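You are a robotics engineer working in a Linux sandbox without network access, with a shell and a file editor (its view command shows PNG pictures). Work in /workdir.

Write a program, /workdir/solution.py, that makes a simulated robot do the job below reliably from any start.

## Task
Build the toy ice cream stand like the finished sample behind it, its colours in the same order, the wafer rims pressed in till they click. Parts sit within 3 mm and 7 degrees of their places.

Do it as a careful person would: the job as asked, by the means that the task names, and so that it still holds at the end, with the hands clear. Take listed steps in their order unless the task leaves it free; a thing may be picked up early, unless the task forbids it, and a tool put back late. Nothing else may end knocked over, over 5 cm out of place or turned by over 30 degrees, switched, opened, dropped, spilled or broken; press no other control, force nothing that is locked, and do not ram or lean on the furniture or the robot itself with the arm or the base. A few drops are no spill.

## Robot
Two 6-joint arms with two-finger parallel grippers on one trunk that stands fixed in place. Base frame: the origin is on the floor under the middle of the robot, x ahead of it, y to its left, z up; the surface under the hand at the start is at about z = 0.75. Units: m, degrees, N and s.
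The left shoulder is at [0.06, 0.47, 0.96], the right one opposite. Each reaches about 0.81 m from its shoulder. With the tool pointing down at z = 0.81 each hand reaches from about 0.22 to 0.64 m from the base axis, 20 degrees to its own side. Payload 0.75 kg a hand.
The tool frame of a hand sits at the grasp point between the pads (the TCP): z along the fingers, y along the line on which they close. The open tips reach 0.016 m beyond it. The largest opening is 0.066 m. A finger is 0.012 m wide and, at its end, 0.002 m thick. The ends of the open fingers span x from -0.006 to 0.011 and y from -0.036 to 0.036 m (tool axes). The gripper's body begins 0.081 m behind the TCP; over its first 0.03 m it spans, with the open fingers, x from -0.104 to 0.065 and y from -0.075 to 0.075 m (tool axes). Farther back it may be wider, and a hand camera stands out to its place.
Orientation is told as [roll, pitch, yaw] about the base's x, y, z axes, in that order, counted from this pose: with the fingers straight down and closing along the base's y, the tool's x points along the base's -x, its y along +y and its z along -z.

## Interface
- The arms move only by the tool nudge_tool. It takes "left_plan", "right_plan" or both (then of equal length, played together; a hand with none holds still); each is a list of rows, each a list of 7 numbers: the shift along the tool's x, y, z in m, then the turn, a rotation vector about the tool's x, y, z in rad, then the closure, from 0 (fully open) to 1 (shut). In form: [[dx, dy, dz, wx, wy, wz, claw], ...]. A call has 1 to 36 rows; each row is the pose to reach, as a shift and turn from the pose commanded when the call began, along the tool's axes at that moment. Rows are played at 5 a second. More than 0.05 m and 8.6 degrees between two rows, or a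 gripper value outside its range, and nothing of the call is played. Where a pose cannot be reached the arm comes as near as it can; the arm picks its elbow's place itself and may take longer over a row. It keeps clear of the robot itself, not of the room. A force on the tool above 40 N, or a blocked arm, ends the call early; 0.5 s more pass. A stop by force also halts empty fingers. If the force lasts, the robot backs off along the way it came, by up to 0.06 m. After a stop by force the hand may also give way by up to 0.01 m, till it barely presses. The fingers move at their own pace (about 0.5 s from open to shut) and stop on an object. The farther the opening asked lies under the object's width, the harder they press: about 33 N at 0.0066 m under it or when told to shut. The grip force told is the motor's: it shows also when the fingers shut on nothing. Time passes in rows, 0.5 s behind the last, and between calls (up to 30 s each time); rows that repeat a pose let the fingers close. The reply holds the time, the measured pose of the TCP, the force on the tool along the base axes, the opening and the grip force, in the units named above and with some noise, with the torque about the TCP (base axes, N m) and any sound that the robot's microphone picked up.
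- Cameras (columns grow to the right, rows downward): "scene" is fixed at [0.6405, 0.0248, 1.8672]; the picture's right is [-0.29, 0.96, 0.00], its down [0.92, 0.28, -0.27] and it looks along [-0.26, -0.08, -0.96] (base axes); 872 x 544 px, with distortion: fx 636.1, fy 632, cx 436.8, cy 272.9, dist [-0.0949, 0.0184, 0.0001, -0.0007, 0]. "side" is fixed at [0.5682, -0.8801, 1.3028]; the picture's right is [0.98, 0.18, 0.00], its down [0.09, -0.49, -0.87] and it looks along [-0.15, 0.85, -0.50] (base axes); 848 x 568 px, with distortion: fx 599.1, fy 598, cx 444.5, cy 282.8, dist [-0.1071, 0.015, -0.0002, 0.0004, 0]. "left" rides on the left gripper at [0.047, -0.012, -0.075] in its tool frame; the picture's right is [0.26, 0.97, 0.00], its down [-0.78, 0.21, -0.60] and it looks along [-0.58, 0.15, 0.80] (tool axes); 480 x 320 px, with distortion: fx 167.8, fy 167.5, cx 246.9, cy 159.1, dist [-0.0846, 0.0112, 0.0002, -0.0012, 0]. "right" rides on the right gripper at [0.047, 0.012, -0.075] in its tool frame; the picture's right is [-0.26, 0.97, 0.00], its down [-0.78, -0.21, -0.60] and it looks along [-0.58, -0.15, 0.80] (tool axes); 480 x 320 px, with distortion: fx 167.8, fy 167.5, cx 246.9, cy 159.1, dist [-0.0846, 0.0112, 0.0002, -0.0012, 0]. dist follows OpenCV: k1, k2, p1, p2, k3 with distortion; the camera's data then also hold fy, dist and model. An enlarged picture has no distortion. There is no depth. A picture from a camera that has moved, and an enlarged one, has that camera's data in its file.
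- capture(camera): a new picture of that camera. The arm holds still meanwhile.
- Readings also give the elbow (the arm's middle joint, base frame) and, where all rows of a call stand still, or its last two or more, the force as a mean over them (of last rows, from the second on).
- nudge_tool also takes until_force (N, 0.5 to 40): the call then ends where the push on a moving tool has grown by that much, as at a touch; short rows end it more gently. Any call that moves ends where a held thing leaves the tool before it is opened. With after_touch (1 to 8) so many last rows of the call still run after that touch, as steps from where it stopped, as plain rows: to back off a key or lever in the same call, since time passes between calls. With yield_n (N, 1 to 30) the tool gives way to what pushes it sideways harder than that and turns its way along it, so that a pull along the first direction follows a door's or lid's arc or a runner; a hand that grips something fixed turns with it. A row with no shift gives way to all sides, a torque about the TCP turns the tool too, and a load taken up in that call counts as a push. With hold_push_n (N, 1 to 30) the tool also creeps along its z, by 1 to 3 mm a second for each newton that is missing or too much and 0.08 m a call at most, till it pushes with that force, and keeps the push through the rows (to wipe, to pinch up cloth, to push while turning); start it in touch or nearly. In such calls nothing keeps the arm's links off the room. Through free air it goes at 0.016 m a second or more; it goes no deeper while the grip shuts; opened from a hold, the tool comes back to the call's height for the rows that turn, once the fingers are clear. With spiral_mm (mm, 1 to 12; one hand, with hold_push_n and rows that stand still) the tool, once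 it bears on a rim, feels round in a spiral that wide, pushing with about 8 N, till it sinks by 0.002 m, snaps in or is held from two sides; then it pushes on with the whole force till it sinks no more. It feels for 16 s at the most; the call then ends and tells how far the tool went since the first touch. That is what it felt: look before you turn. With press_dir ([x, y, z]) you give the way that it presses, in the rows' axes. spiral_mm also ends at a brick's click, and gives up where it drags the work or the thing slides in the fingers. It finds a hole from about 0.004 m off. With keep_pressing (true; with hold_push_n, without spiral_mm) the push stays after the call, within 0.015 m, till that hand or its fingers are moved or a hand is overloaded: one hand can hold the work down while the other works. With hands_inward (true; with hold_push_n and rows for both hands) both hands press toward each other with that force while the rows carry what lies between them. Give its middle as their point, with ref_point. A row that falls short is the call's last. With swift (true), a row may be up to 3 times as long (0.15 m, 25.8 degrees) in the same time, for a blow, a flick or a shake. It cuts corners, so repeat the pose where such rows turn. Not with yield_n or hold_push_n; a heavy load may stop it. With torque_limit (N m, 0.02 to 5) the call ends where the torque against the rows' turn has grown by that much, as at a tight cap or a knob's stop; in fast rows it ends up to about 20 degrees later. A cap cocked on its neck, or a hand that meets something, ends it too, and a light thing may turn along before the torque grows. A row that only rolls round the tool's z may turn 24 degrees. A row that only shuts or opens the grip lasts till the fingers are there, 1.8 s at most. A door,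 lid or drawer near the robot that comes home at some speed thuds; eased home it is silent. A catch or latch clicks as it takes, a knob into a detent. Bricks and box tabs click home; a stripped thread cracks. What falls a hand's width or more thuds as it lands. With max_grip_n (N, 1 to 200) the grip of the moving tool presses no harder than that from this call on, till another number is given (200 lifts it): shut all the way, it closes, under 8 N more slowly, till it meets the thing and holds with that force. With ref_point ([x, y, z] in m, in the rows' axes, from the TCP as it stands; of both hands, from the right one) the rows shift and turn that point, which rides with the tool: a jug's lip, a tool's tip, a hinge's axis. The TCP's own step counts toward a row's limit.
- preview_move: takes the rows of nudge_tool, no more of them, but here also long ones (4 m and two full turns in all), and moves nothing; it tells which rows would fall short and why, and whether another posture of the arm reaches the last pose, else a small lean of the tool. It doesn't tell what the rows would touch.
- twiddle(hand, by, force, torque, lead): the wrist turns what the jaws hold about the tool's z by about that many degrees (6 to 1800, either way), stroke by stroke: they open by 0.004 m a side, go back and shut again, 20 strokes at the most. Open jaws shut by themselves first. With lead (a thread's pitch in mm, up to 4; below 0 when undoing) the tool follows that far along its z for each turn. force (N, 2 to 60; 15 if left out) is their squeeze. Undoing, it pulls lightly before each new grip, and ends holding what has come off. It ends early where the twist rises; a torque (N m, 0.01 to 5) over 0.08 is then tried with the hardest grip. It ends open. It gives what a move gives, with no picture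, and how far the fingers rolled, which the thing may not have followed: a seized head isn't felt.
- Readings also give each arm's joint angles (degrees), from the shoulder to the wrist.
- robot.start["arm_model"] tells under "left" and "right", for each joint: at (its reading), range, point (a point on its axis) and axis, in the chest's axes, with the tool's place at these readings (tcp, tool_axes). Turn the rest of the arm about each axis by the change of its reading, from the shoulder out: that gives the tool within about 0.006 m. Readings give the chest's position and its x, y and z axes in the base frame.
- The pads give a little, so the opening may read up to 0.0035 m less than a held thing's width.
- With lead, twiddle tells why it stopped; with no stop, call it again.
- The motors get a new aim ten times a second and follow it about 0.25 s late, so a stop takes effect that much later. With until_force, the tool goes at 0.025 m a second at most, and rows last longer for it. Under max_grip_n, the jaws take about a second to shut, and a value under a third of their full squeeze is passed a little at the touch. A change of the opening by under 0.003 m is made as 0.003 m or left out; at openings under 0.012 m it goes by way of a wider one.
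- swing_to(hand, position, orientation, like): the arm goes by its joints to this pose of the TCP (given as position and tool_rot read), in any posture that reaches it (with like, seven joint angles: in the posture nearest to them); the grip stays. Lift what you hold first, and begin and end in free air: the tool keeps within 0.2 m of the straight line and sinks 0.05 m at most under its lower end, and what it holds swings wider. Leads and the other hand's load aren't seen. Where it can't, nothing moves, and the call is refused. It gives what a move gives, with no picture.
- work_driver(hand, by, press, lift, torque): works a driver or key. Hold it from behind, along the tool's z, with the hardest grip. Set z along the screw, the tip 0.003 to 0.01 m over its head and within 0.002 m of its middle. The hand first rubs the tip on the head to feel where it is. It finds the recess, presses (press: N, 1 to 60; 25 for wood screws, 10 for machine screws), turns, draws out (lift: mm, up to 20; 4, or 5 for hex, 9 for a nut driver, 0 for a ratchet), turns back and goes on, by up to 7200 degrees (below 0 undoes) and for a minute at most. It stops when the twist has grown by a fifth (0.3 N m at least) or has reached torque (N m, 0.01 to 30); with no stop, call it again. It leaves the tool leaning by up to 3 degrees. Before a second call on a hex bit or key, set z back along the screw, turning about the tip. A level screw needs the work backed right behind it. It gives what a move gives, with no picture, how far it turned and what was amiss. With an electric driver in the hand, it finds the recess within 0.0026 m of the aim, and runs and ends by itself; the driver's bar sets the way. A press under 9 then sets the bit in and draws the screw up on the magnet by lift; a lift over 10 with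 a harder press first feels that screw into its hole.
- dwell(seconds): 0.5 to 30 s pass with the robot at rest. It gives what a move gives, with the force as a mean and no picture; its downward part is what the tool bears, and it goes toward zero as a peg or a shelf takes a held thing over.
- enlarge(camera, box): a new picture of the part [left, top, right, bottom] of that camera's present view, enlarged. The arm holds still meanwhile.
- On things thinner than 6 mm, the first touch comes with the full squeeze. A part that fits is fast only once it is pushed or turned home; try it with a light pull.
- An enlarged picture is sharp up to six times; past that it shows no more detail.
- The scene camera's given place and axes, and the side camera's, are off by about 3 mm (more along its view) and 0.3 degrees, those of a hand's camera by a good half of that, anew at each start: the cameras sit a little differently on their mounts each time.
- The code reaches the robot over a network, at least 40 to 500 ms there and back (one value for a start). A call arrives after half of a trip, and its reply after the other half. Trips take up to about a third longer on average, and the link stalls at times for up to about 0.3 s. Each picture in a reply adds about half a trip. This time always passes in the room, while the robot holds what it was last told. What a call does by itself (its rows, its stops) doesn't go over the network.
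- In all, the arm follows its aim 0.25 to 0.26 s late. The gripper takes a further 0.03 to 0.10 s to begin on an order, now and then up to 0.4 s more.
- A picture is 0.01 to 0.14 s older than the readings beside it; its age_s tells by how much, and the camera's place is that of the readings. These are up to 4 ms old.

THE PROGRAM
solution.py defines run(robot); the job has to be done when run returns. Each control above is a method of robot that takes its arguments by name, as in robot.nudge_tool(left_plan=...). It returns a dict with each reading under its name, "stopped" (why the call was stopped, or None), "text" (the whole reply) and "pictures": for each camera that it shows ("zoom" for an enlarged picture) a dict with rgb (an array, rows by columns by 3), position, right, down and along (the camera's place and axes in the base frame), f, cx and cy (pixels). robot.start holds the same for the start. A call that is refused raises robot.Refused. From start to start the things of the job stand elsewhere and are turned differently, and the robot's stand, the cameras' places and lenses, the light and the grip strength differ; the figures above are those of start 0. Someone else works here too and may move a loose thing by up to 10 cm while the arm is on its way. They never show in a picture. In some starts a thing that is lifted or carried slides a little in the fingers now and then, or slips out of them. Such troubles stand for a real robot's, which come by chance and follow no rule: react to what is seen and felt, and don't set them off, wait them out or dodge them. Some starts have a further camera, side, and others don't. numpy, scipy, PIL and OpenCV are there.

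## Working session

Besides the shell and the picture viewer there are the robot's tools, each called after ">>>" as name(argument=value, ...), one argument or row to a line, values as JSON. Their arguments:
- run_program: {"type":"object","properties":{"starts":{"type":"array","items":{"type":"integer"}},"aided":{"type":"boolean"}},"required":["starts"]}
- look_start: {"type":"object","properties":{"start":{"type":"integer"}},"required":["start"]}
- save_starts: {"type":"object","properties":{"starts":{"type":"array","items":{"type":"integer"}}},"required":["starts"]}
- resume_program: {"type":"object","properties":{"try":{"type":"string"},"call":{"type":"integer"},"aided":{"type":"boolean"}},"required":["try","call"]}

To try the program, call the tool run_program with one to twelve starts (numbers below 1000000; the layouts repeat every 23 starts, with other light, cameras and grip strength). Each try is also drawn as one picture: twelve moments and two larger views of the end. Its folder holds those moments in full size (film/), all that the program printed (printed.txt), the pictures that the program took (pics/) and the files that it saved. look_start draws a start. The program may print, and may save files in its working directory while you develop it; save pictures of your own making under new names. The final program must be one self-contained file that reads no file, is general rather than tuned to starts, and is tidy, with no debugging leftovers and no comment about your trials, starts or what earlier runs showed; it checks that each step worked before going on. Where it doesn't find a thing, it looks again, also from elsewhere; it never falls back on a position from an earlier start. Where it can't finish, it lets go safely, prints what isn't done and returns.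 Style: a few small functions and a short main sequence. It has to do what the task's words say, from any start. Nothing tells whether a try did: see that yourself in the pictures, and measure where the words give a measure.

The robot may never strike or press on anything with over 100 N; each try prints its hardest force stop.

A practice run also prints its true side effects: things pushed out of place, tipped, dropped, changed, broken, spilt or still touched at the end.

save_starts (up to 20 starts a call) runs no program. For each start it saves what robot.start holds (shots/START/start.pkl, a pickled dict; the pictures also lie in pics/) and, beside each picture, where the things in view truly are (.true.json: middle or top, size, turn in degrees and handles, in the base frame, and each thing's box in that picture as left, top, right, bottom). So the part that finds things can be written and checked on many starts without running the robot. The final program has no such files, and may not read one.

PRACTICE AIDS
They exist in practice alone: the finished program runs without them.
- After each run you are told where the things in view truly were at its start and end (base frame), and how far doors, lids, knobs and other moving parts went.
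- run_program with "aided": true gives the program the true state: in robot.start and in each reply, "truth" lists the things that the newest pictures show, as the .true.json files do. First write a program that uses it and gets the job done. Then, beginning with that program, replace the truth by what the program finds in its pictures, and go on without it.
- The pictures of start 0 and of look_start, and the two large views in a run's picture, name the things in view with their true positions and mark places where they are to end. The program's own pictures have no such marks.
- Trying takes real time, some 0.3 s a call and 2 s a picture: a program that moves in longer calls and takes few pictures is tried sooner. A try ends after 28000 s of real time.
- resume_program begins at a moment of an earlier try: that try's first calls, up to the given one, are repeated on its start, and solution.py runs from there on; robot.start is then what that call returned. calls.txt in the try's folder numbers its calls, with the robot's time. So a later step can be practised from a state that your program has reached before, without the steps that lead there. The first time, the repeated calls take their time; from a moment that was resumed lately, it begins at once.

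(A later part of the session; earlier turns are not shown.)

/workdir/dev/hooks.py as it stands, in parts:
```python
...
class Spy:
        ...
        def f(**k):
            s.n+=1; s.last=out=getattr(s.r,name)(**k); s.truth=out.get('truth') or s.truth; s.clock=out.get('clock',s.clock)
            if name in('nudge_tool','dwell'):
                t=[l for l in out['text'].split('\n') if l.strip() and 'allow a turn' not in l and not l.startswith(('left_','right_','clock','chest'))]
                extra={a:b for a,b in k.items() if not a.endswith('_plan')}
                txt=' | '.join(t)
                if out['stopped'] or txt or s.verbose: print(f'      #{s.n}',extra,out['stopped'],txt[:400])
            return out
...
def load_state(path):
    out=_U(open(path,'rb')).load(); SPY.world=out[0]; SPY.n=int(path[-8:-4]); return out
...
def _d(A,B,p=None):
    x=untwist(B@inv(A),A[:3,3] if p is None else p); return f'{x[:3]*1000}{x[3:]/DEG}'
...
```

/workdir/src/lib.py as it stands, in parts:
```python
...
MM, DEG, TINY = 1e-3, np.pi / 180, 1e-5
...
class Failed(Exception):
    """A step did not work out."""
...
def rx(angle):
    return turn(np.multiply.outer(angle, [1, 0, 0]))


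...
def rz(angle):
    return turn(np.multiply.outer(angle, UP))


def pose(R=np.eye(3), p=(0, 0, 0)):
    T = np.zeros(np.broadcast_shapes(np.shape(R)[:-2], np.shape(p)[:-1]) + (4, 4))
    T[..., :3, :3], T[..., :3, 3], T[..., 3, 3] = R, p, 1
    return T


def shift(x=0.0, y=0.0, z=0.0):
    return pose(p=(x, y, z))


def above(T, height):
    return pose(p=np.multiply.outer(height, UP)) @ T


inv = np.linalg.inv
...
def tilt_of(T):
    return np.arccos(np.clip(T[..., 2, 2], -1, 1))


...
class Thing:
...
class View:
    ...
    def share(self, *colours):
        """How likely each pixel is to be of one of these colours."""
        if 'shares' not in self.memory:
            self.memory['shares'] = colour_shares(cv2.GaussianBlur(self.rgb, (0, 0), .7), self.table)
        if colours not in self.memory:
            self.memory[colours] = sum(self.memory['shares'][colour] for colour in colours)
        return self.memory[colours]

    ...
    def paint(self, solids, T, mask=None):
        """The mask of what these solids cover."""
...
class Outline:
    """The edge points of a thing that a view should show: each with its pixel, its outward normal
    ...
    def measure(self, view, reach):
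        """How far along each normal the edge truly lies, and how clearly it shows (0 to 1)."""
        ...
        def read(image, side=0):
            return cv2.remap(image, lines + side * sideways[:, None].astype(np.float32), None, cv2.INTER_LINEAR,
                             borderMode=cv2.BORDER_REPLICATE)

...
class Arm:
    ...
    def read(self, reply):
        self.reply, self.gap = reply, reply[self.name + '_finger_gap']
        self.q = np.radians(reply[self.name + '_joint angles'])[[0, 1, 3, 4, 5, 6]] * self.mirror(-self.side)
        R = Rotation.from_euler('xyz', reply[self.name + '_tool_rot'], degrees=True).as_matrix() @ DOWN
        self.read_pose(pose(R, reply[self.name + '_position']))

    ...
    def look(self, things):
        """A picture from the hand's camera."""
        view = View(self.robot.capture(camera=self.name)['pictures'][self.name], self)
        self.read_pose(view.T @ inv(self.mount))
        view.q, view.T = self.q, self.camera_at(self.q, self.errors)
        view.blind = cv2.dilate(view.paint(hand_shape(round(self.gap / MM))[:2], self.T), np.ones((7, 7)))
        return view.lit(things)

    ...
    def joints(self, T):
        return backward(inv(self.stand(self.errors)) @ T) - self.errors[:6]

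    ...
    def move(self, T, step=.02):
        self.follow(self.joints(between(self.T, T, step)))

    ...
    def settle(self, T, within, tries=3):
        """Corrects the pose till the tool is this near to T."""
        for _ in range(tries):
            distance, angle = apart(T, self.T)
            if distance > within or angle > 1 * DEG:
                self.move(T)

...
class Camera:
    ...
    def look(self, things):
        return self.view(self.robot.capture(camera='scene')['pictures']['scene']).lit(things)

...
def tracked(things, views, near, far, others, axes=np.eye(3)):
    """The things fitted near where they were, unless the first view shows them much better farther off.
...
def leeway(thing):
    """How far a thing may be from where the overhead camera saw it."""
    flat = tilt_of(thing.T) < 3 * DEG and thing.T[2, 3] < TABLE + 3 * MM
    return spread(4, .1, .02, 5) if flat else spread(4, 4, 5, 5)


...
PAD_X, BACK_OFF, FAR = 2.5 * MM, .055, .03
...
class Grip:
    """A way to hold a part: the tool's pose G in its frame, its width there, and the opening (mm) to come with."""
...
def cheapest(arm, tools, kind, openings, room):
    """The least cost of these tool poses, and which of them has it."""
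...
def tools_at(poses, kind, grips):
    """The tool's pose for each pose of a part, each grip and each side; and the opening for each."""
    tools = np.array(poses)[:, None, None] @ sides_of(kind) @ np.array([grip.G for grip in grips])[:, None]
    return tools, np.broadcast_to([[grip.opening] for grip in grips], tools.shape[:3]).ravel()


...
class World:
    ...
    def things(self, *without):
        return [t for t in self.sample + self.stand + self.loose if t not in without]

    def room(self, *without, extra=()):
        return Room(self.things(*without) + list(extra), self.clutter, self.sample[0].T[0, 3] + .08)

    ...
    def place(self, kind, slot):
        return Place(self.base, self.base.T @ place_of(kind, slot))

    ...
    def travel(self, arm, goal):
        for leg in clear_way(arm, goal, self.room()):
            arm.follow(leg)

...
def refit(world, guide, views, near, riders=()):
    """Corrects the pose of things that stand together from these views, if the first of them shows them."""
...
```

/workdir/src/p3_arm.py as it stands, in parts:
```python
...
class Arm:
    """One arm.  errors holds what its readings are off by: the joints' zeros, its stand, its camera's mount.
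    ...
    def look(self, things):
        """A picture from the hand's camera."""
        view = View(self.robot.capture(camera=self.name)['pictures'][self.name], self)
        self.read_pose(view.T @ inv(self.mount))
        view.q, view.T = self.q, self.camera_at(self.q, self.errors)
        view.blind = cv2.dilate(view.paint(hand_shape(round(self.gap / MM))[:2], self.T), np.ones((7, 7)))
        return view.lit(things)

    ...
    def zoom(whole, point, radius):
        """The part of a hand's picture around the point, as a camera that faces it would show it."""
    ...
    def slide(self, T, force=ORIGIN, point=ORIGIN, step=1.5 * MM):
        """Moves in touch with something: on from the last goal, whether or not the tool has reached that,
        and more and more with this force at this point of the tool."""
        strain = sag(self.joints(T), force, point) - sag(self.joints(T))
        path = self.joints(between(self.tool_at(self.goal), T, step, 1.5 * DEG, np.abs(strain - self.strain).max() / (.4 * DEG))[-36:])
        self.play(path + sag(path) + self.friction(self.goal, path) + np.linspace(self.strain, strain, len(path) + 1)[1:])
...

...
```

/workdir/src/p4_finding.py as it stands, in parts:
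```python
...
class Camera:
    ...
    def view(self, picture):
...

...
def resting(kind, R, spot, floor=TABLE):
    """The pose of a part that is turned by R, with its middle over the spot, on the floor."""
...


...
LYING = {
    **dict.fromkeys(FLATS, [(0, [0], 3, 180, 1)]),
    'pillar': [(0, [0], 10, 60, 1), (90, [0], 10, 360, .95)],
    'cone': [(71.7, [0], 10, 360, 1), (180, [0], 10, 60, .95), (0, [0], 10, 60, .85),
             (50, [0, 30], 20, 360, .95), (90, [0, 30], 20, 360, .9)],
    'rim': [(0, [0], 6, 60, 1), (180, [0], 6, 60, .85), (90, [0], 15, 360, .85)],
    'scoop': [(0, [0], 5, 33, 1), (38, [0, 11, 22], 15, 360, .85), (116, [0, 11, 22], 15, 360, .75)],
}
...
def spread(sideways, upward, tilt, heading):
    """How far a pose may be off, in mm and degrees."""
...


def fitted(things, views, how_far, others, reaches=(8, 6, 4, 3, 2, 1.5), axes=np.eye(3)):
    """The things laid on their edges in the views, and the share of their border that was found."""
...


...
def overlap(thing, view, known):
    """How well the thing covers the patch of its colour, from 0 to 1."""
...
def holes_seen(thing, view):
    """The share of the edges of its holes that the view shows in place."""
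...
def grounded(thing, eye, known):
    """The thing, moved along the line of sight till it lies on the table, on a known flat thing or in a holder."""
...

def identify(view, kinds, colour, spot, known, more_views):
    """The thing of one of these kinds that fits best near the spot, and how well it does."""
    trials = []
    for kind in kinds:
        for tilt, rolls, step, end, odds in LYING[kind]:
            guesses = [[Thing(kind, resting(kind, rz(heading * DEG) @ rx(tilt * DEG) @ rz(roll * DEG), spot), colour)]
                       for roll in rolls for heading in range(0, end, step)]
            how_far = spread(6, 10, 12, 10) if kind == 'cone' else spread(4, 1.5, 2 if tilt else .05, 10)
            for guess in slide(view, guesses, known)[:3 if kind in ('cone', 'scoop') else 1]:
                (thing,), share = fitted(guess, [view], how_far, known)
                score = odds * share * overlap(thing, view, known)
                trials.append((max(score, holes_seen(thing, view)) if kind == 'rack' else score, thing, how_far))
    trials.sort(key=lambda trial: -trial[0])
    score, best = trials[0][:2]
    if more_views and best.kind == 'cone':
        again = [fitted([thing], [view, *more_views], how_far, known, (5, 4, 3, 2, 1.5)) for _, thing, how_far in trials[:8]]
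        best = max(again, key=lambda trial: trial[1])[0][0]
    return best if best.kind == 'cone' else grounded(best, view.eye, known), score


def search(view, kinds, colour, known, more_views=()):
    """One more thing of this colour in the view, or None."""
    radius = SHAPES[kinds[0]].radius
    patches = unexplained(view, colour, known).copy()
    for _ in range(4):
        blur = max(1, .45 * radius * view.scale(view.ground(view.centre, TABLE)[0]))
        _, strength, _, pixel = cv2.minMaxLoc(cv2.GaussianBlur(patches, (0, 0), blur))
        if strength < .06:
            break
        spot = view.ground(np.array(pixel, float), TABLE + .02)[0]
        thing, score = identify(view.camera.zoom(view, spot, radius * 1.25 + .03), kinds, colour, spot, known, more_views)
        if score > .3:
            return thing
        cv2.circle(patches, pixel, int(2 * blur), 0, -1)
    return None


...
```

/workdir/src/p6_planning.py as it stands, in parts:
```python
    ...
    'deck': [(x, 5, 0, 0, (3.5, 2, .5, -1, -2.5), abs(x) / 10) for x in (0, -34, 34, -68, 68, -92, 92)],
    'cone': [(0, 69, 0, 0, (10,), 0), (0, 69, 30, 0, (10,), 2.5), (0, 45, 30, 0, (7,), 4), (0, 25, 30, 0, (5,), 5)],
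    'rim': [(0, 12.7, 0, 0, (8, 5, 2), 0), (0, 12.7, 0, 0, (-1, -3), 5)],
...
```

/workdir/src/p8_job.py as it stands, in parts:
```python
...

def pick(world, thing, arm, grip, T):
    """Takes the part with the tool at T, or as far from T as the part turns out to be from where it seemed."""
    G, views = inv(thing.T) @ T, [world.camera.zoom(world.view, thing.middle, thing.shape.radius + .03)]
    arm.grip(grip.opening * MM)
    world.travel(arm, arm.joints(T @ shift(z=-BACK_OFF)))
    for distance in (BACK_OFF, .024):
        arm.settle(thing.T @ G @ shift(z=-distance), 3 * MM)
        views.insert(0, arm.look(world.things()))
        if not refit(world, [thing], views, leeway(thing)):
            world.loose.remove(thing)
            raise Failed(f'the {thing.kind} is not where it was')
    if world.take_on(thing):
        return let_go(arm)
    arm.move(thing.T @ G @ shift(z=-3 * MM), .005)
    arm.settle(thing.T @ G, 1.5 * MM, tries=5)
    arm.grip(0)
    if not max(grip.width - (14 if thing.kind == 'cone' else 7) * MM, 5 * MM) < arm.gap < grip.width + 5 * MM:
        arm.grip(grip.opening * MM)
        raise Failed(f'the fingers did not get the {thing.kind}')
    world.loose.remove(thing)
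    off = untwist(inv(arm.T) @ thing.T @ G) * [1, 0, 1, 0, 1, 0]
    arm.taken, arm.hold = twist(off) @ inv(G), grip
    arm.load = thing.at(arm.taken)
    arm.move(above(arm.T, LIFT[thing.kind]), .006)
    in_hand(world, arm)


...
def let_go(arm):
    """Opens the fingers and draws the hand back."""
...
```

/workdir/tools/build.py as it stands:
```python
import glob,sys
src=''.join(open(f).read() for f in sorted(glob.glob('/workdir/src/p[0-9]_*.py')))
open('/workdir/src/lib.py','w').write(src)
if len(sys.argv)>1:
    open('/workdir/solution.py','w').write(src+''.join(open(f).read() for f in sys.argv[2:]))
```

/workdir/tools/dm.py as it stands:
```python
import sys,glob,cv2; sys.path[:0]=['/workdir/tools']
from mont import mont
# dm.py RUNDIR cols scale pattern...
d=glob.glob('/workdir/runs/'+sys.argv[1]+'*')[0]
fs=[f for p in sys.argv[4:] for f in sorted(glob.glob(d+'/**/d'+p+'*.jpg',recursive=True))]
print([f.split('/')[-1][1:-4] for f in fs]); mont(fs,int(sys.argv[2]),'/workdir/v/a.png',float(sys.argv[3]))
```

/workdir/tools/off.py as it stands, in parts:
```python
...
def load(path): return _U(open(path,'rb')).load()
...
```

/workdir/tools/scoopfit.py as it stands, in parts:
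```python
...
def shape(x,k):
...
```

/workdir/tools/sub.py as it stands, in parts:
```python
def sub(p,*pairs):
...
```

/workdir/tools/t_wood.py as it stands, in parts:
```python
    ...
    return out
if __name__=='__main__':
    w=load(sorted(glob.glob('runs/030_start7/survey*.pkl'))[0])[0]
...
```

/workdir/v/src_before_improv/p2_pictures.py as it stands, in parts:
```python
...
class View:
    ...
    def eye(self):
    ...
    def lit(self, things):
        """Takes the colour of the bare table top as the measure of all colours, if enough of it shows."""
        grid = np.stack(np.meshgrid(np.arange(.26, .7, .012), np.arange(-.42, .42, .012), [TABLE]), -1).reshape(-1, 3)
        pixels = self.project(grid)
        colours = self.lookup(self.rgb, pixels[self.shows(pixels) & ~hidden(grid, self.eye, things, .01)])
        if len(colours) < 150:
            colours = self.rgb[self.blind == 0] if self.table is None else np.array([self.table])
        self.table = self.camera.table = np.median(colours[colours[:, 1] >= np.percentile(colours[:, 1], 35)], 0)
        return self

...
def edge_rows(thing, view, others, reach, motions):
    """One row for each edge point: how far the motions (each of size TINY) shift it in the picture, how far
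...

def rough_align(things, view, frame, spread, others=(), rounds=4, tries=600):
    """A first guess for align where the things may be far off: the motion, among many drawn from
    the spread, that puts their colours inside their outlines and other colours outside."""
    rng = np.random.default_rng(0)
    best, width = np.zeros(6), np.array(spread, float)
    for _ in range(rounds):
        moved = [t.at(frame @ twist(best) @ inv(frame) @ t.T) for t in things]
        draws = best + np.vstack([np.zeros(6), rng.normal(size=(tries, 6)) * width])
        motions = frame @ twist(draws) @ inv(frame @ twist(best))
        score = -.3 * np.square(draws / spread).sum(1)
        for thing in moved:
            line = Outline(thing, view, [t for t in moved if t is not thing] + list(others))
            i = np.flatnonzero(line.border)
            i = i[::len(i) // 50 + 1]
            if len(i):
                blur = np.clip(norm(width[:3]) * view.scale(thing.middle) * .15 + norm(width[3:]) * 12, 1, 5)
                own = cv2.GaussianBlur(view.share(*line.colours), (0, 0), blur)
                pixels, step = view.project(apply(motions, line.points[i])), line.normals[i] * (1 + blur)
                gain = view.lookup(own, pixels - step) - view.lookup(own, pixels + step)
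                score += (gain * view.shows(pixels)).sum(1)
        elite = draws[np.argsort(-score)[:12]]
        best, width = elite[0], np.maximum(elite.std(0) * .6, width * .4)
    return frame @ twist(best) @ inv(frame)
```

>>> resume_program(
  try="031_start7",
  call=195,
  aided=true,
)

```text
start 7: the program ran to its end; ended at 494 s after 81 calls; force stops 0; side effects: none; picture: runs/032_start7/film.png
truly, at the start (base frame, m): stand base middle [0.457, 0.1, 0.758], turned -90.0 degrees; cone deck middle [0.303, 0.129, 0.755], turned -87.0 degrees; stand pillar middle [0.559, 0.224, 0.79], turned 106.0 degrees; stand pillar middle [0.55, -0.045, 0.79], turned 178.0 degrees; wafer cone middle [0.428, 0.174, 0.778], turned 11.0 degrees; ice cream scoop middle [0.355, -0.234, 0.776], turned 108.0 degrees; wafer cone middle [0.199, 0.181, 0.785], turned -46.0 degrees; ice cream scoop middle [0.335, -0.34, 0.776], turned -66.0 degrees; wafer cone middle [0.594, 0.045, 0.762], turned -145.0 degrees; ice cream scoop middle [0.38, -0.085, 0.776], turned -138.0 degrees; wafer rim middle [0.387, 0.496, 0.758], turned -57.0 degrees; wafer rim middle [0.335, 0.4, 0.758], turned -89.0 degrees; wafer rim middle [0.389, 0.29, 0.758], turned -90.0 degrees; wooden cone stand middle [0.487, 0.4, 0.783], turned -90.0 degrees; crocodile head middle [0.473, -0.55, 0.768], turned -85.0 degrees; crocodile back middle [0.377, -0.54, 0.768], turned -88.0 degrees
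truly, at the end (base frame, m): stand base middle [0.456, 0.097, 0.758], turned -91.0 degrees; cone deck middle [0.456, 0.097, 0.823], turned 89.0 degrees; stand pillar middle [0.457, 0.205, 0.794], turned -91.0 degrees; stand pillar middle [0.455, -0.011, 0.794], turned -151.0 degrees; wafer cone middle [0.607, 0.448, 0.762], turned 1.0 degrees; ice cream scoop middle [0.355, -0.234, 0.776], turned 108.0 degrees; wafer cone middle [0.19, 0.184, 0.785], turned -30.0 degrees; ice cream scoop middle [0.335, -0.34, 0.776], turned -66.0 degrees; wafer cone middle [0.594, 0.045, 0.762], turned -145.0 degrees; ice cream scoop middle [0.38, -0.085, 0.776], turned -138.0 degrees; wafer rim middle [0.387, 0.496, 0.758], turned -57.0 degrees; wafer rim middle [0.335, 0.4, 0.758], turned -89.0 degrees; wafer rim middle [0.389, 0.29, 0.758], turned -90.0 degrees; crocodile tail middle [0.274, -0.55, 0.77], turned -94.0 degrees; wooden cone stand middle [0.487, 0.4, 0.783], turned -90.0 degrees; wheel axle middle [0.257, -0.74, 0.772], turned -86.0 degrees
A force 5 gap 39.2 [-2.2  0.6 -0.6][ 0.2  0.2 -0. ] 3.8
A  dwell gap 39.1 [-2.4  0.6 -0.6][ 0.2  0.3 -0. ] 4.3
A  lift gap 39.1 [-2.4  0.7 -0.6][ 0.2  0.3 -0. ]
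A  dwell gap 38.9 [-2.6  0.7 -0.5][ 0.2  0.3 -0. ]
A force 10 gap 41.0 [-0.6  0.4 -0.7][0.2 0.1 0.1] 8.9
A  dwell gap 41.0 [-0.9  0.4 -0.7][0.2 0.2 0.2] 8.4
A  lift gap 29.3 [-0.9  0.7 10.3][0.3 0.1 0.1]
A  dwell gap 26.8 [-0.3  0.3 11.6][ 0.2 -0.   0.1]
END calls 276 clock 493.5 cpu 2
```

```bash
cd /workdir && grep -E "^A|stopp|refit" runs/032_start7/log.txt | cut -c1-170
```

```text
   #199 refit cone [ 1.2  0.1 -0.6][ 0.1  0.4 -0.1] share 1.00   
   #201 refit cone [ 0.   0.  -0.1][-0. -0. -0.] share 1.00   
A force 5 gap 41.8 [-0.4  0.4 -0.2][ 0.1 -0.   0. ] 6.1
A  dwell gap 41.8 [-0.7  0.5  0. ][ 0.1 -0.   0. ] 5.8
      #206 {} stopped in row 4 (left hand): the held thing left the tool; the commanded pose is now the measured one stopped in row 4 (left hand): the held thing left the
A  the left arm was stopped: stopped in row 4 (left hand): the held thing left the tool; the commanded pose is now the measured one
   #211 refit cone [-6.9  4.5  0. ][0.  0.1 1.2] share 1.00 FAR  
   #213 refit cone [ 0.4 -0.3  0.2][0.1 0.1 0.1] share 0.89   
A force 10 gap 35.5 [-1.1  0.5 -0.8][0.2 0.4 0. ] 8.7
A  dwell gap 35.5 [-1.1  0.5 -0.8][0.1 0.4 0.1] 8.6
      #222 {} stopped in row 4 (left hand): the held thing left the tool; the commanded pose is now the measured one stopped in row 4 (left hand): the held thing left the
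A  the left arm was stopped: stopped in row 4 (left hand): the held thing left the tool; the commanded pose is now the measured one
   #227 refit cone [-2.3  3.7 -0.5][-0.1 -0.3 12.6] share 0.92 FAR  
   #229 refit cone [ 0.4 -0.   0.1][0.  0.2 0.3] share 0.90   
A force 20 gap 35.8 [-1.6 -0.3  0.5][0.  0.5 0.2] 18.4
A  dwell gap 35.8 [-1.7 -0.3  0.5][0.1 0.5 0.1] 18.2
A  lift gap 35.8 [-1.8  0.1 10.8][0.3 0.6 0.2]
A  dwell gap 35.6 [-1.8  0.3 11.3][0.3 0.6 0.2]
   #239 refit cone [ 3.3 -0.2 -0.3][-0.  -0.1  1.4] share 1.00   
   #241 refit cone [ 0.1 -0.1  0.1][-0.   0.   0.1] share 0.99   
A force 200 gap 35.8 [-0.6  0.5  1.2][0.  0.3 0.1] 31.6
A  dwell gap 35.8 [-0.5  0.5  1.3][0.  0.3 0.1] 32.0
A  lift gap 16.9 [ 9.2  0.6 16.1][-0.8 -0.9  1.4]
A  dwell gap 0.0 [12.5  2.  18.9][-0.8 -1.1  1.6]
      #248 {} stopped in row 1 (left hand): the held thing left the tool; the commanded pose is now the measured one stopped in row 1 (left hand): the held thing left the
A  the left arm was stopped: stopped in row 1 (left hand): the held thing left the tool; the commanded pose is now the measured one
   #252 refit cone [-3.7 -2.  -0.3][-0.  -0.  -1.9] share 0.97   
   #254 refit cone [0.2 0.1 0.3][ 0.   0.1 -0.2] share 0.92   
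A force 5 gap 39.2 [-2.2  0.6 -0.6][ 0.2  0.2 -0. ] 3.8
A  dwell gap 39.1 [-2.4  0.6 -0.6][ 0.2  0.3 -0. ] 4.3
A  lift gap 39.1 [-2.4  0.7 -0.6][ 0.2  0.3 -0. ]
A  dwell gap 38.9 [-2.6  0.7 -0.5][ 0.2  0.3 -0. ]
   #265 refit cone [ 5.8 -1.5 -0.3][-1.1 -0.9  0.9] share 0.90   
   #267 refit cone [ 1.4 -1.3  0.5][ 1.1  1.  -0.1] share 0.99   
A force 10 gap 41.0 [-0.6  0.4 -0.7][0.2 0.1 0.1] 8.9
A  dwell gap 41.0 [-0.9  0.4 -0.7][0.2 0.2 0.2] 8.4
A  lift gap 29.3 [-0.9  0.7 10.3][0.3 0.1 0.1]
A  dwell gap 26.8 [-0.3  0.3 11.6][ 0.2 -0.   0.1]
```

```bash
cd /workdir && cat > dev/x5.py <<'EOF'
def experiment(robot):
    world,thing,arm,grip,T=load_state('/workdir/runs/031_start7/pick0195.pkl')
    for h,head,leans in ((45,0,(-180,-170,170)),(45,0,(-140,140,-130,130)),(25,0,(-140,140,-130,130)),(45,0,(-120,120,-110,110)),(60,0,(-140,140,-150,150)),(25,0,(-180,-170,170)),(45,0,(-140,140,-130,130)),(25,30,(-140,140,-130,130))):
        grips=[g for g in (Grip('cone',(0,h,head,0,6,l),0) for l in leans) if g.fits]
        if not grips: print('A none',h,head,leans); continue
        tools,op=tools_at([thing.T],'cone',grips); c,i=cheapest(arm,tools.reshape(-1,4,4),'cone',op,world.room(thing))
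        if i is None: print('A unreachable',h,head,leans); continue
        grip,T=grips[i//6],tools.reshape(-1,4,4)[i]; G=inv(thing.T)@T; views=[]
        arm.grip(grip.opening*MM); world.travel(arm,arm.joints(T@shift(z=-BACK_OFF)))
        for distance in (BACK_OFF,.024):
            arm.settle(thing.T@G@shift(z=-distance),3*MM); views.insert(0,arm.look(world.things())); refit(world,[thing],views,leeway(thing))
        arm.move(thing.T@G@shift(z=-3*MM),.005); arm.settle(thing.T@G,1.5*MM,tries=5); A=arm.T
        arm.grip(0); print('A grip',grip.figures,'w %.1f gap %.1f'%(grip.width*1000,arm.gap*1000),_d(A,arm.T),arm.reply['left_grip_force'])
        try:
            arm.move(above(arm.T,.03),.006); print('A  lift gap %.1f'%(arm.gap*1000),_d(A,arm.T))
            arm.move(arm.T@pose(rz(15*DEG)));arm.move(above(A,.03))
            arm.read(robot.dwell(seconds=3)); print('A  dwell gap %.1f'%(arm.gap*1000),_d(A,arm.T))
            arm.move(above(A,.002),.004)
        except Failed as e: print('A ',e)
        arm.grip(grip.opening*MM); arm.move(arm.T@shift(z=-BACK_OFF),.008)
        refit(world,[thing],[arm.look(world.things())],leeway(thing))
EOF
python tools/build.py x dev/hooks.py dev/x5.py
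```

```text
(no output)
```

>>> resume_program(
  try="031_start7",
  call=195,
  aided=true,
)

```text
start 7: the program ran to its end; ended at 453 s after 66 calls; force stops 0; side effects: none; picture: runs/033_start7/film.png
truly, at the start (base frame, m): stand base middle [0.457, 0.1, 0.758], turned -90.0 degrees; cone deck middle [0.303, 0.129, 0.755], turned -87.0 degrees; stand pillar middle [0.559, 0.224, 0.79], turned 106.0 degrees; stand pillar middle [0.55, -0.045, 0.79], turned 178.0 degrees; wafer cone middle [0.428, 0.174, 0.778], turned 11.0 degrees; ice cream scoop middle [0.355, -0.234, 0.776], turned 108.0 degrees; wafer cone middle [0.199, 0.181, 0.785], turned -46.0 degrees; ice cream scoop middle [0.335, -0.34, 0.776], turned -66.0 degrees; wafer cone middle [0.594, 0.045, 0.762], turned -145.0 degrees; ice cream scoop middle [0.38, -0.085, 0.776], turned -138.0 degrees; wafer rim middle [0.387, 0.496, 0.758], turned -57.0 degrees; wafer rim middle [0.335, 0.4, 0.758], turned -89.0 degrees; wafer rim middle [0.389, 0.29, 0.758], turned -90.0 degrees; wooden cone stand middle [0.487, 0.4, 0.783], turned -90.0 degrees; crocodile head middle [0.473, -0.55, 0.768], turned -85.0 degrees; crocodile back middle [0.377, -0.54, 0.768], turned -88.0 degrees
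truly, at the end (base frame, m): 
A unreachable 60 0 (-140, 140, -150, 150)
A unreachable 25 0 (-180, -170, 170)
A grip (0, 45, 0, 0, 6, -140) w 31.4 gap 33.7 [-0.7  0.5 -0.5][ 0.1  0.1 -0.1] 32.1
A  lift gap 32.2 [-0.4  0.7 27.5][ 0.3  0.4 -0. ]
A  dwell gap 32.0 [ 0.1  0.7 29.9][ 0.2  0.  -0.1]
A grip (0, 25, 30, 0, 6, -130) w 25.7 gap 0.0 [ 1.1 -3.2  6.6][-0.9 -0.7 -0.4] 25.1
A  lift gap 0.0 [ 1.1 -2.8 36.8][-0.6 -0.5 -0.5]
A  dwell gap 0.0 [ 2.8 -0.4 32. ][-0.5 -0.3 -0.1]
END calls 261 clock 452.9 cpu 3
```

```bash
cd /workdir && grep -E "^A|BAD" runs/033_start7/log.txt | cut -c1-170
```

```text
A none 45 0 (-180, -170, 170)
A grip (0, 45, 0, 0, 6, -140) w 31.4 gap 33.7 [-0.4  0.1 -0.4][-0.2 -0.  -0.1] 31.7
A  lift gap 33.3 [-0.6  0.7 27.3][ 0.1  0.2 -0.2]
A  dwell gap 33.1 [-0.7  0.6 30. ][-0.2 -0.  -0.3]
A grip (0, 25, 0, 0, 6, -140) w 20.7 gap 20.9 [-0.9 -0.  -0.1][0.  0.2 0.2] 31.9
A  lift gap 2.2 [-2.4  0.4 29.1][ 0.1  0.6 -0. ]
A  the left arm was stopped: stopped in row 3 (left hand): the held thing left the tool; the commanded pose is now the measured one
A unreachable 45 0 (-120, 120, -110, 110)
A unreachable 60 0 (-140, 140, -150, 150)
A unreachable 25 0 (-180, -170, 170)
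A grip (0, 45, 0, 0, 6, -140) w 31.4 gap 33.7 [-0.7  0.5 -0.5][ 0.1  0.1 -0.1] 32.1
A  lift gap 32.2 [-0.4  0.7 27.5][ 0.3  0.4 -0. ]
A  dwell gap 32.0 [ 0.1  0.7 29.9][ 0.2  0.  -0.1]
A grip (0, 25, 30, 0, 6, -130) w 25.7 gap 0.0 [ 1.1 -3.2  6.6][-0.9 -0.7 -0.4] 25.1
A  lift gap 0.0 [ 1.1 -2.8 36.8][-0.6 -0.5 -0.5]
A  dwell gap 0.0 [ 2.8 -0.4 32. ][-0.5 -0.3 -0.1]
```

```bash
cd /workdir; python tools/dm.py 031_start7 3 0.55 0254_hand 0257_hand 0240_refit 0705_refit; cp v/a.png v/b.png; python tools/dm.py 031_start8 2 0.55 0232_refit 0226_refit; python - <<'EOF'
import cv2,numpy as np
a,b=cv2.imread('/workdir/v/b.png'),cv2.imread('/workdir/v/a.png')
h=a.shape[0]//2; w=a.shape[1]//3
c=b[:h,:2*w]; a[h:h+c.shape[0],w:w+c.shape[1]]=c; cv2.imwrite('/workdir/v/a.png',a)
EOF
```

```text
['0254_hand_cone', '0257_hand_cone', '0240_refit_cone', '0705_refit_scoop']
['0232_refit_cone', '0232_refit_deck', '0226_refit_deck']
```

View /workdir/v/a.png

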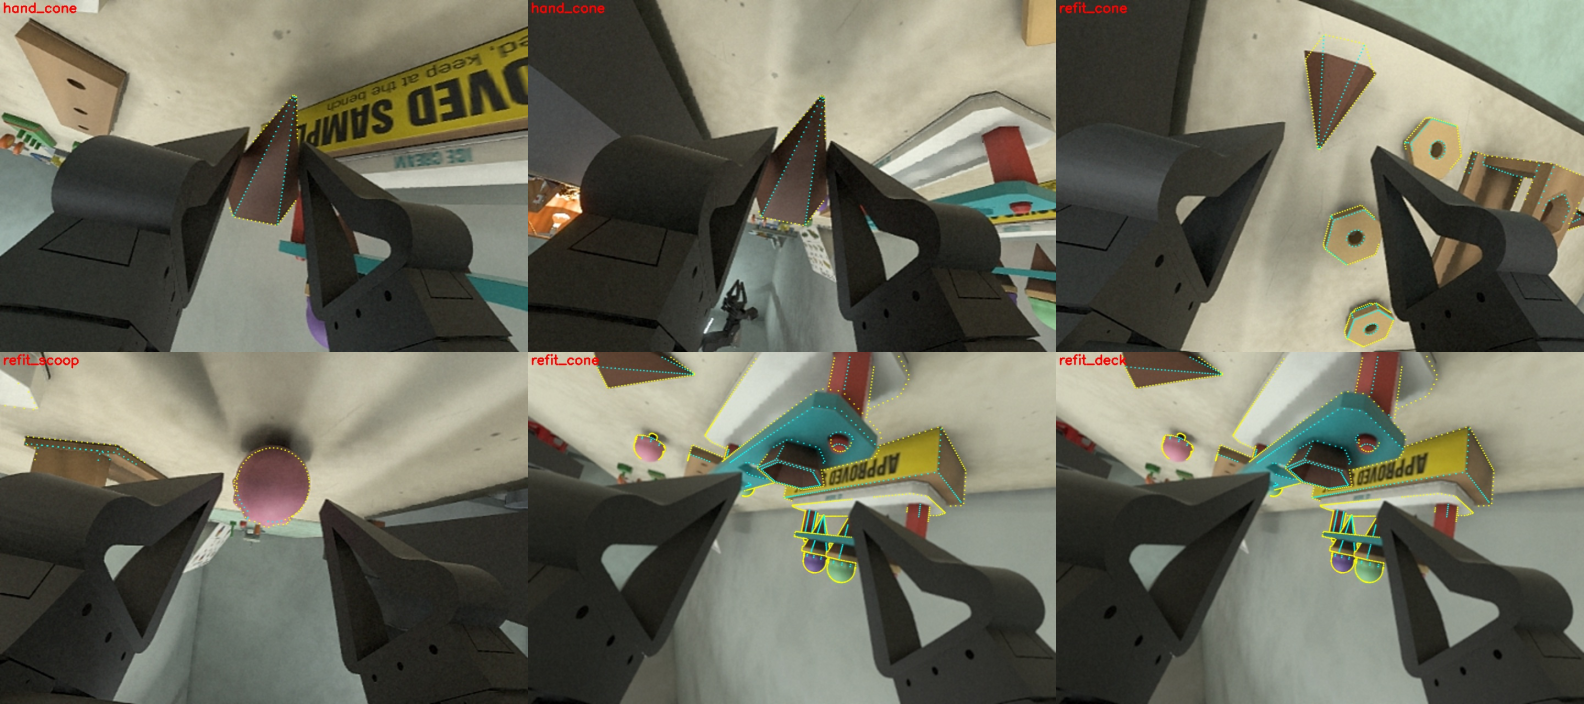

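```bash
cd /workdir && cat > /tmp/t.py <<'EOF'
exec(open('/workdir/tools/off.py').read())
for n in (254,257):
    things,views,near,far,others,axes,true,what=load(f'/workdir/runs/031_start7/case{n:04d}_cone.pkl')
    v=views[0]; (t,),s,far_=tracked(things,views,near,far,others,axes)
    m=(cv2.erode(v.paint(t.shape.solids,t.T),np.ones((5,5)))&(1-v.blind))>0
    v.share('red'); print(n,'table',v.table,'s %.2f'%s,far_,'rgb',v.rgb[m].mean(0),{k:round(float(x[m].mean()),2) for k,x in v.memory['shares'].items() if x[m].mean()>.03})
    l=Outline(t,v,others); off,clear=l.measure(v,1.5); print(l.border.sum(),np.round(clear[l.border]*100).astype(int))
    print('   table pixels',v.rgb[20:60,150:300].mean((0,1)))
EOF
python /tmp/t.py
```

```text
254 table [191.  184.  154.5] s 0.98 True rgb [55.9 40.3 32.4] {'brown': 0.35, 'wood': 0.06, 'pale brown': 0.55}
49 [47 48 58 82 50 51 60 85 61 68 79 71 81 82 85 87 85 88 91 91 89 89 87 83 89 86 84 55 58 66 22 22 33 35 41 28 78 74 77 74 87 90 59 48  4 29 52 50 75]
   table pixels [151.5 145.3 118.1]
257 table [87. 70. 62.] s 0.17 False rgb [52.3 38.7 31.6] {'table': 0.39, 'brown': 0.04, 'tan': 0.07, 'wood': 0.36, 'pale brown': 0.08}
48 [ 4  5  5 21 19 21 34 32  2  2  2  1  1  1  0  0  0  0  0  0  0  0  0  0  0  1  5  3  3  2  2  2  2  2  2  9  7  8  7 11 12 10 28 13 10 16 10 20]
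   table pixels [161.5 157.6 133.1]
```

```bash
cd /workdir && cat > /tmp/e2.py <<'EOF'
import sys; sys.path.insert(0,'tools')
from sub import sub
sub('src/p2_pictures.py',
("""        if len(colours) < 150:
""","""        if self.table is not None:
            colours = colours[np.ptp(np.log((colours + 3) / self.table), axis=1) < .25]
        if len(colours) < 150:
"""),
("def rough_align(",'''def edges_found(thing, views, others):
    """The share of a thing's border and creases that the views show in place."""
    rows = np.vstack([edge_rows(thing, view, others, 1.5, np.eye(4)[None]) for view in views])
    weights = .5 + .5 * rows[:, -2]
    return ((np.abs(rows[:, -4]) < 1.2) * rows[:, -1] * weights).sum() / max(weights.sum(), 15)


def rough_align('''))
sub('src/p3_arm.py',("        return view.lit(things)","        return view.lit(things + [self.carried] if self.load else things)"))
sub('src/p4_finding.py',
("""(116, [0, 11, 22], 15, 360, .75)],""","""(108, [0, 11, 22], 15, 360, .75),
              (135, [0, 11, 22], 30, 360, .7), (165, [0, 11, 22], 45, 360, .7)],"""),
(('def identify(','def search('),'''def identify(view, kinds, colour, spot, known, more_views=()):
    """The thing of one of these kinds that fits best near the spot, and how well it does.
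    More views help to tell how a cone or a scoop lies."""
    trials = []
    for kind in kinds:
        for tilt, rolls, step, end, odds in LYING[kind]:
            guesses = [[Thing(kind, resting(kind, rz(heading * DEG) @ rx(tilt * DEG) @ rz(roll * DEG), spot), colour)]
                       for roll in rolls for heading in range(0, end, step)]
            how_far = spread(6, 10, 12, 10) if kind == 'cone' else spread(4, 1.5, .05 if not tilt else 8 if kind == 'scoop' else 2, 10)
            for guess in slide(view, guesses, known)[:3 if kind in ('cone', 'scoop') else 1]:
                (thing,), share = fitted(guess, [view], how_far, known)
                score = odds * share * overlap(thing, view, known)
                trials.append((max(score, holes_seen(thing, view)) if kind == 'rack' else score, thing, how_far))
    trials.sort(key=lambda trial: -trial[0])
    (score, best, _), views = trials[0], [view, *more_views]
    if more_views and best.kind == 'cone':
        again = [fitted([thing], views, how_far, known, (5, 4, 3, 2, 1.5)) for _, thing, how_far in trials[:8]]
        best = max(again, key=lambda trial: trial[1])[0][0]
    elif more_views and best.kind == 'scoop':
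        again = [fitted([thing], views, how_far, known, (5, 3, 2, 1.5))[0][0] for _, thing, how_far in trials]
        best = max(again, key=lambda thing: edges_found(thing, views, known))
    return best if best.kind == 'cone' else grounded(best, view.eye, known), score


'''))
EOF
python /tmp/e2.py; cat > tools/t_scoop.py <<'EOF'
exec(open('/workdir/tools/off.py').read())
import time
def one(f):
    things,views,near,far,others,axes,true,what=load(f)
    if what!='refit' or len(views)<3: return None
    t=things[0]; t0=time.time(); out=f'{f.split("/")[-2]} {f[-14:-10]} true {true and true[1]} was {tilt_of(t.T)/DEG:.0f}:'
    (t,),s,_=tracked(things,views,near,far,others,axes)
    b,sc=identify(Arm.zoom(views[0],t.middle,.05),['scoop'],t.colour,t.middle,others,views[1:])
    return out+' share %.2f now %.2f | best %.0f %.2f'%(s,edges_found(t,views,others),tilt_of(b.T)/DEG,edges_found(b,views,others))+f' {(b.middle-t.middle)*1000}'+' %.0fs'%(time.time()-t0)
if __name__=='__main__':
    from multiprocessing import Pool
    cv2.setNumThreads(1)
    for x in Pool(2).imap(one,sorted(glob.glob('/workdir/runs/03[01]_*/case*_scoop.pkl'))):
        if x: print(x,flush=True)
EOF
export OMP_NUM_THREADS=1 OPENBLAS_NUM_THREADS=1; time python tools/t_scoop.py; sed -n '/^#698/,$p' runs/031_start7/log.txt | head -22 | cut -c1-150
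```

```text
030_start11 0498 true 0 was 0: share 0.63 now 0.73 | best 0 0.72 [0.1 0.1 0. ] 3s
030_start11 0530 true 0 was 0: share 0.93 now 0.85 | best 0 0.84 [ 0. -0.  0.] 3s
030_start11 0560 true 0 was 0: share 0.88 now 0.82 | best 0 0.83 [ 0.2 -0.2  0. ] 3s
030_start20 0472 true 0 was 0: share 0.89 now 0.79 | best 0 0.79 [ 0. -0.  0.] 3s
030_start20 0500 true 0 was 0: share 0.87 now 0.74 | best 0 0.75 [-0.  -0.1  0.1] 3s
030_start20 0528 true 0 was 0: share 0.95 now 0.88 | best 0 0.89 [0.1 0.1 0. ] 3s
030_start20 0557 true 0 was 1: share 0.87 now 0.66 | best 0 0.67 [ 0.9  0.  -0. ] 3s
030_start20 0587 true 0 was 0: share 0.96 now 0.74 | best 0 0.75 [ 0.7 -0.4 -0.1] 3s
030_start7 0789 true 0 was 0: share 0.79 now 0.64 | best 24 0.54 [-0.3  1.8 -0.4] 3s
030_start7 0816 true 0 was 0: share 0.89 now 0.71 | best 0 0.68 [ 0.5  0.6 -0.1] 3s
030_start7 0845 true 0 was 0: share 0.92 now 0.72 | best 0 0.68 [ 0.1 -0.  -0. ] 3s
030_start7 0873 true 0 was 2: share 0.84 now 0.69 | best 0 0.66 [ 1.   0.2 -0.2] 2s
031_start0 0477 true 0 was 0: share 0.71 now 0.68 | best 0 0.56 [ 0.5  1.8 -0.1] 3s
031_start0 0515 true 0 was 0: share 0.91 now 0.81 | best 0 0.72 [ 0.2 -0.3 -0.1] 3s
031_start0 0549 true 0 was 0: share 0.88 now 0.87 | best 0 0.87 [-0.  0. -0.] 3s
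031_start2 0515 true 0 was 0: share 0.99 now 0.82 | best 0 0.80 [-0.  -0.   0.1] 3s
031_start2 0545 true 0 was 0: share 0.92 now 0.83 | best 0 0.83 [-0.  0. -0.] 2s
031_start2 0576 true 0 was 0: share 0.95 now 0.85 | best 0 0.86 [ 0. -0. -0.] 3s
031_start7 0534 true 163 was 0: share 0.55 now 0.50 | best 164 0.68 [1.6 0.6 0.1] 3s
031_start7 0566 true 0 was 0: share 0.85 now 0.68 | best 109 0.01 [  -9.6 -127.3   -2.1] 2s
031_start7 0598 true 0 was 0: share 0.96 now 0.68 | best 0 0.68 [-0.  0.  0.] 3s
031_start7 0629 true 162 was 1: share 0.46 now 0.41 | best 163 0.78 [ 0.4  0.3 -1.6] 3s
031_start7 0705 true 97 was 109: share 0.44 now 0.37 | best 97 0.56 [ 0.3 -4.   0.1] 3s
031_start8 0458 true 0 was 0: share 0.86 now 0.83 | best 0 0.79 [-0.4 -0.2  0.1] 3s
031_start8 0492 true 0 was 0: share 0.93 now 0.85 | best 0 0.85 [ 0.  -0.3 -0. ] 3s
031_start8 0524 true 0 was 0: share 0.69 now 0.67 | best 0 0.68 [-0.  0.  0.] 3s
031_start8 0556 true 0 was 0: share 0.95 now 0.84 | best 0 0.76 [ 0.6  0.2 -0.5] 3s
031_start8 0587 true 0 was 1: share 0.96 now 0.81 | best 0 0.78 [ 0.   0.4 -0.4] 3s
#698 t=1292 cpu=177 PICK scoop pink [325.  274.3 773.9] tilt 110 left usual [ 0 26  0  0  7 60] w 48.5 tool 50 q [ -54.8   41.5   99.2   27.4   81.3 -
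   #703 refit scoop [ 0.3  0.3 -1.3][-0.9 -0.4 -0.4] share 0.41   ERR[-0.6  0.2  0.1] 11.9 - !!
   #705 refit scoop [ 1.2  4.7 -3.5][-10.  -12.5  -6.3] share 0.44 FAR  ERR[-0.7  4.3  0.1] 4.2 - !!
   #708 shut 45.7
   #710 in_hand gap 45.7/48.5 [ 0.1  0.2 -0.1][ 0.2 -0.  -0.3] share 0.30  ERR[0.5 2.2 0.6] 4.4 - !!
#710 PUT base [458.6 164.8 840.1]
   #714 in_hand gap 45.7/48.5 [ 1.7 -0.8 -0.7][-0.3 -0.5 -0. ] share 0.67  ERR[ 0.4  0.2 -0.2] -4.1 - !!
   #714 refit deck [ 0.9 -0.2 -0. ][0.  0.  0.2] share 0.93   ERR[ 0.  -0.6  0.6] 0.1 0.6
   #714 lower q [-49.4  16.4 123.2 114.4  30.3  41.8] tool 60
      #715 at [-0.4  1.2 17.3][ 0.6 -0.1 -0.5] F [0.9 0.2 2.1]
      #716 at [-0.8  0.6 17.8][-0.1  0.2  0.3] F [-2.1  3.2  0.6]
      #717 at [ 0.2 -0.2 17.9][-0.1  0.1 -0.1] F [-2.1  1.7 -0.3]
      #718 at [1.  1.2 2.4][ 0.1 -0.6 -0. ] F [-1.5  0.6  6.7]
   #719 in_hand gap 45.7/48.5 [ 0.1 -0.   0.2][0.1 0.3 0.1] share 0.72  ERR[ 0.9  0.2 -0.1] -4.3 - !!
   #719 refit deck [ 1.1 -0.4  0. ][ 0.  -0.   0.2] share 0.76   ERR[ 1.1 -0.1  0.6] 0.0 0.8
   sits_at True [-0.5  0.7  1.8][ 0.2 -0.7 -0.2]
   #726 refit scoop [-1.7  0.8 -1.1][1.4 0.7 1.3] share 0.71   ERR[-0.5  0.4 -0.2] 1.5 -
   #726 refit deck [-1.   0.3 -0. ][ 0.   0.  -0.1] share 0.86   ERR[0.2 0.2 0.6] 0.0 0.6
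   sits_at True [ 1.2 -1.7  0.6][  -0.1    2.4 -178.7]
      shows scoop 0.94
      shows scoop 1.00
      shows scoop 0.93
real	0m37.987s
user	1m12.536s
sys	0m1.325s
```

```bash
cd /workdir && cat > /tmp/e3.py <<'EOF'
import sys; sys.path.insert(0,'tools')
from sub import sub
sub('src/p6_planning.py',
("(0, 69, 30, 0, (10,), 2.5), (0, 45, 30, 0, (7,), 4), (0, 25, 30, 0, (5,), 5)],","(0, 69, 30, 0, (10,), 2.5), (0, 45, 0, 0, (7,), 4), (0, 45, 30, 0, (7,), 6), (0, 25, 30, 0, (5,), 8)],"))
sub('src/p8_job.py',
("def pick(world",'''def check_attitude(world, scoop, views):
    """From above a scoop looks much the same whichever way up it lies; the hand's views tell."""
    others = world.things(scoop)
    other, _ = identify(Arm.zoom(views[0], scoop.middle, .05), ['scoop'], scoop.colour, scoop.middle, others, views[1:])
    if tilt_of(inv(scoop.T) @ other.T) > 10 * DEG and edges_found(other, views, others) > edges_found(scoop, views, others) + .08:
        scoop.T = other.T
        raise Failed('the scoop lies otherwise than it seemed')


def pick(world'''),
("""        return let_go(arm)
    arm.move(thing.T @ G""","""        return let_go(arm)
    if thing.kind == 'scoop':
        check_attitude(world, thing, views)
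    arm.move(thing.T @ G"""))
EOF
python /tmp/e3.py; python tools/build.py x dev/hooks.py; export OMP_NUM_THREADS=1 OPENBLAS_NUM_THREADS=1; python tools/t_begin.py 010_start51 010_start55; grep -h -A8 scoop shots/{5,9}/pics/000_scene.true.json | grep -i tilt
```

```text
010_start51 53s scale 0.04% med 0.6 pi gr pu missing [] 
010_start55 59s scale -0.00% med 0.6 pi gr pu missing [] 
{"time_s": 0.0, "things": [{"name": "stand base", "centre": [0.528, 0.044, 0.758], "size": [0.26, 0.092, 0.016], "yaw": -90.0, "tilt": 0, "foot_top_z": [0.75, 0.766], "box": [457, 313, 613, 372]}, {"name": "cone deck", "centre": [0.354, 0.036, 0.755], "size": [0.244, 0.056, 0.01], "yaw": 65.0, "tilt": 0, "foot_top_z": [0.75, 0.76], "box": [462, 196, 600, 278]}, {"name": "stand pillar", "centre": [0.659, -0.02, 0.79], "size": [0.028, 0.024, 0.08], "yaw": -114.0, "tilt": 0, "foot_top_z": [0.75, 0.83], "box": [488, 411, 507, 433]}, {"name": "stand pillar", "centre": [0.451, -0.388, 0.79], "size": [0.028, 0.024, 0.08], "yaw": -87.0, "tilt": 0, "foot_top_z": [0.75, 0.83], "box": [263, 279, 289, 298]}, {"name": "wafer cone", "centre": [0.375, 0.276, 0.762], "size": [0.055, 0.048, 0.07], "yaw": 152.0, "tilt": 72, "foot_top_z": [0.728, 0.796], "box": [659, 248, 697, 278]}, {"name": "ice cream scoop", "centre": [0.377, -0.247, 0.774], "size": [0.047, 0.047, 0.052], "yaw": -61.0, "tilt": 116, "foot_top_z": [0.733, 0.814], "box": [349, 231, 378, 262]}, {"name": "wafer cone", "centre": [0.541, 0.199, 0.79], "size": [0.055, 0.048, 0.07], "yaw": 20.0, "tilt": 45, "foot_top_z": [0.741, 0.839], "box": [613, 337, 660, 368]}, {"name": "ice cream scoop", "centre": [0.325, -0.326, 0.776], "size": [0.047, 0.047, 0.052], "yaw": -161.0, "tilt": 0, "foot_top_z": [0.75, 0.801], "box": [304, 201, 334, 230]}, {"name":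 "wafer cone", "centre": [0.423, 0.128, 0.772], "size": [0.055, 0.048, 0.07], "yaw": -81.0, "tilt": 72, "foot_top_z": [0.727, 0.817], "box": [564, 254, 598, 297]}, {"name": "ice cream scoop", "centre": [0.635, -0.297, 0.776], "size": [0.047, 0.047, 0.052], "yaw": 154.0, "tilt": 0, "foot_top_z": [0.75, 0.801], "box": [312, 386, 342, 416]}, {"name": "wafer rim", "centre": [0.283, 0.355, 0.758], "size": [0.059, 0.051, 0.017], "yaw": 146.0, "tilt": 0, "foot_top_z": [0.75, 0.767], "box": [697, 189, 731, 220]}, {"name": "wafer rim", "centre": [0.395, 0.37, 0.758], "size": [0.059, 0.051, 0.017], "yaw": -79.0, "tilt": 0, "foot_top_z": [0.75, 0.767], "box": [708, 253, 741, 285]}, {"name": "wafer rim", "centre": [0.44, 0.246, 0.758], "size": [0.059, 0.051, 0.017], "yaw": -83.0, "tilt": 0, "foot_top_z": [0.75, 0.767], "box": [637, 277, 672, 308]}, {"name": "peg board", "centre": [0.528, -0.255, 0.759], "size": [0.216, 0.064, 0.019], "yaw": -94.0, "tilt": 0, "foot_top_z": [0.75, 0.769], "box": [289, 311, 423, 363]}, {"name": "wooden cone stand", "centre": [0.537, 0.351, 0.783], "size": [0.216, 0.084, 0.066], "yaw": -90.0, "tilt": 0, "foot_top_z": [0.75, 0.816], "box": [650, 324, 795, 378]}]}
{"time_s": 0.0, "things": [{"name": "stand base", "centre": [0.517, -0.07, 0.758], "size": [0.26, 0.092, 0.016], "yaw": -90.0, "tilt": 0, "foot_top_z": [0.75, 0.766], "box": [348, 310, 478, 424]}, {"name": "cone deck", "centre": [0.364, -0.043, 0.755], "size": [0.244, 0.056, 0.01], "yaw": 70.0, "tilt": 0, "foot_top_z": [0.75, 0.76], "box": [428, 257, 517, 371]}, {"name": "stand pillar", "centre": [0.62, -0.206, 0.79], "size": [0.028, 0.024, 0.08], "yaw": -125.0, "tilt": 0, "foot_top_z": [0.75, 0.83], "box": [311, 354, 330, 373]}, {"name": "stand pillar", "centre": [0.465, -0.299, 0.79], "size":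 [0.028, 0.024, 0.08], "yaw": 45.0, "tilt": 0, "foot_top_z": [0.75, 0.83], "box": [327, 261, 344, 282]}, {"name": "wafer cone", "centre": [0.404, 0.251, 0.762], "size": [0.055, 0.048, 0.07], "yaw": -150.0, "tilt": 72, "foot_top_z": [0.717, 0.807], "box": [562, 399, 599, 432]}, {"name": "ice cream scoop", "centre": [0.694, -0.569, 0.774], "size": [0.047, 0.047, 0.052], "yaw": 12.0, "tilt": 116, "foot_top_z": [0.733, 0.814], "box": [146, 269, 173, 293]}, {"name": "wafer cone", "centre": [0.297, 0.199, 0.767], "size": [0.055, 0.048, 0.07], "yaw": 10.0, "tilt": 62, "foot_top_z": [0.726, 0.808], "box": [576, 346, 605, 382]}, {"name": "ice cream scoop", "centre": [0.602, -0.27, 0.773], "size": [0.047, 0.047, 0.052], "yaw": 64.0, "tilt": 38, "foot_top_z": [0.733, 0.814], "box": [290, 323, 317, 349]}, {"name": "wafer cone", "centre": [0.49, 0.093, 0.762], "size": [0.055, 0.048, 0.07], "yaw": -106.0, "tilt": 72, "foot_top_z": [0.717, 0.807], "box": [472, 390, 512, 419]}, {"name": "ice cream scoop", "centre": [0.369, -0.329, 0.776], "size": [0.047, 0.047, 0.052], "yaw": -64.0, "tilt": 0, "foot_top_z": [0.75, 0.801], "box": [344, 217, 368, 240]}, {"name": "wafer rim", "centre": [0.404, 0.36, 0.758], "size": [0.059, 0.051, 0.017], "yaw": -176.0, "tilt": 0, "foot_top_z": [0.75, 0.767], "box": [617, 442, 649, 471]}, {"name": "wafer rim", "centre": [0.332, 0.248, 0.758], "size": [0.059, 0.051, 0.017], "yaw": -71.0, "tilt": 0, "foot_top_z": [0.75, 0.767], "box": [590, 375, 621, 405]}, {"name": "wafer rim", "centre": [0.353, 0.164, 0.758], "size": [0.059, 0.051, 0.017], "yaw": -55.0, "tilt": 0, "foot_top_z": [0.75, 0.767], "box": [547, 358, 578, 386]}, {"name": "peg board", "centre": [0.593, -0.364, 0.759], "size": [0.216, 0.064, 0.019], "yaw": -62.0, "tilt": 0, "foot_top_z": [0.75, 0.769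], "box": [212, 281, 328, 331]}, {"name": "wooden cone stand", "centre": [0.537, 0.25, 0.783], "size": [0.216, 0.084, 0.066], "yaw": -90.0, "tilt": 0, "foot_top_z": [0.75, 0.816], "box": [482, 425, 610, 536]}, {"name": "approved sample", "centre": [0.752, -0.05, 0.846], "size": [0.29, 0.11, 0.193], "yaw": -90.0, "tilt": 0, "foot_top_z": [0.75, 0.943], "box": [257, 398, 423, 552]}]}
```

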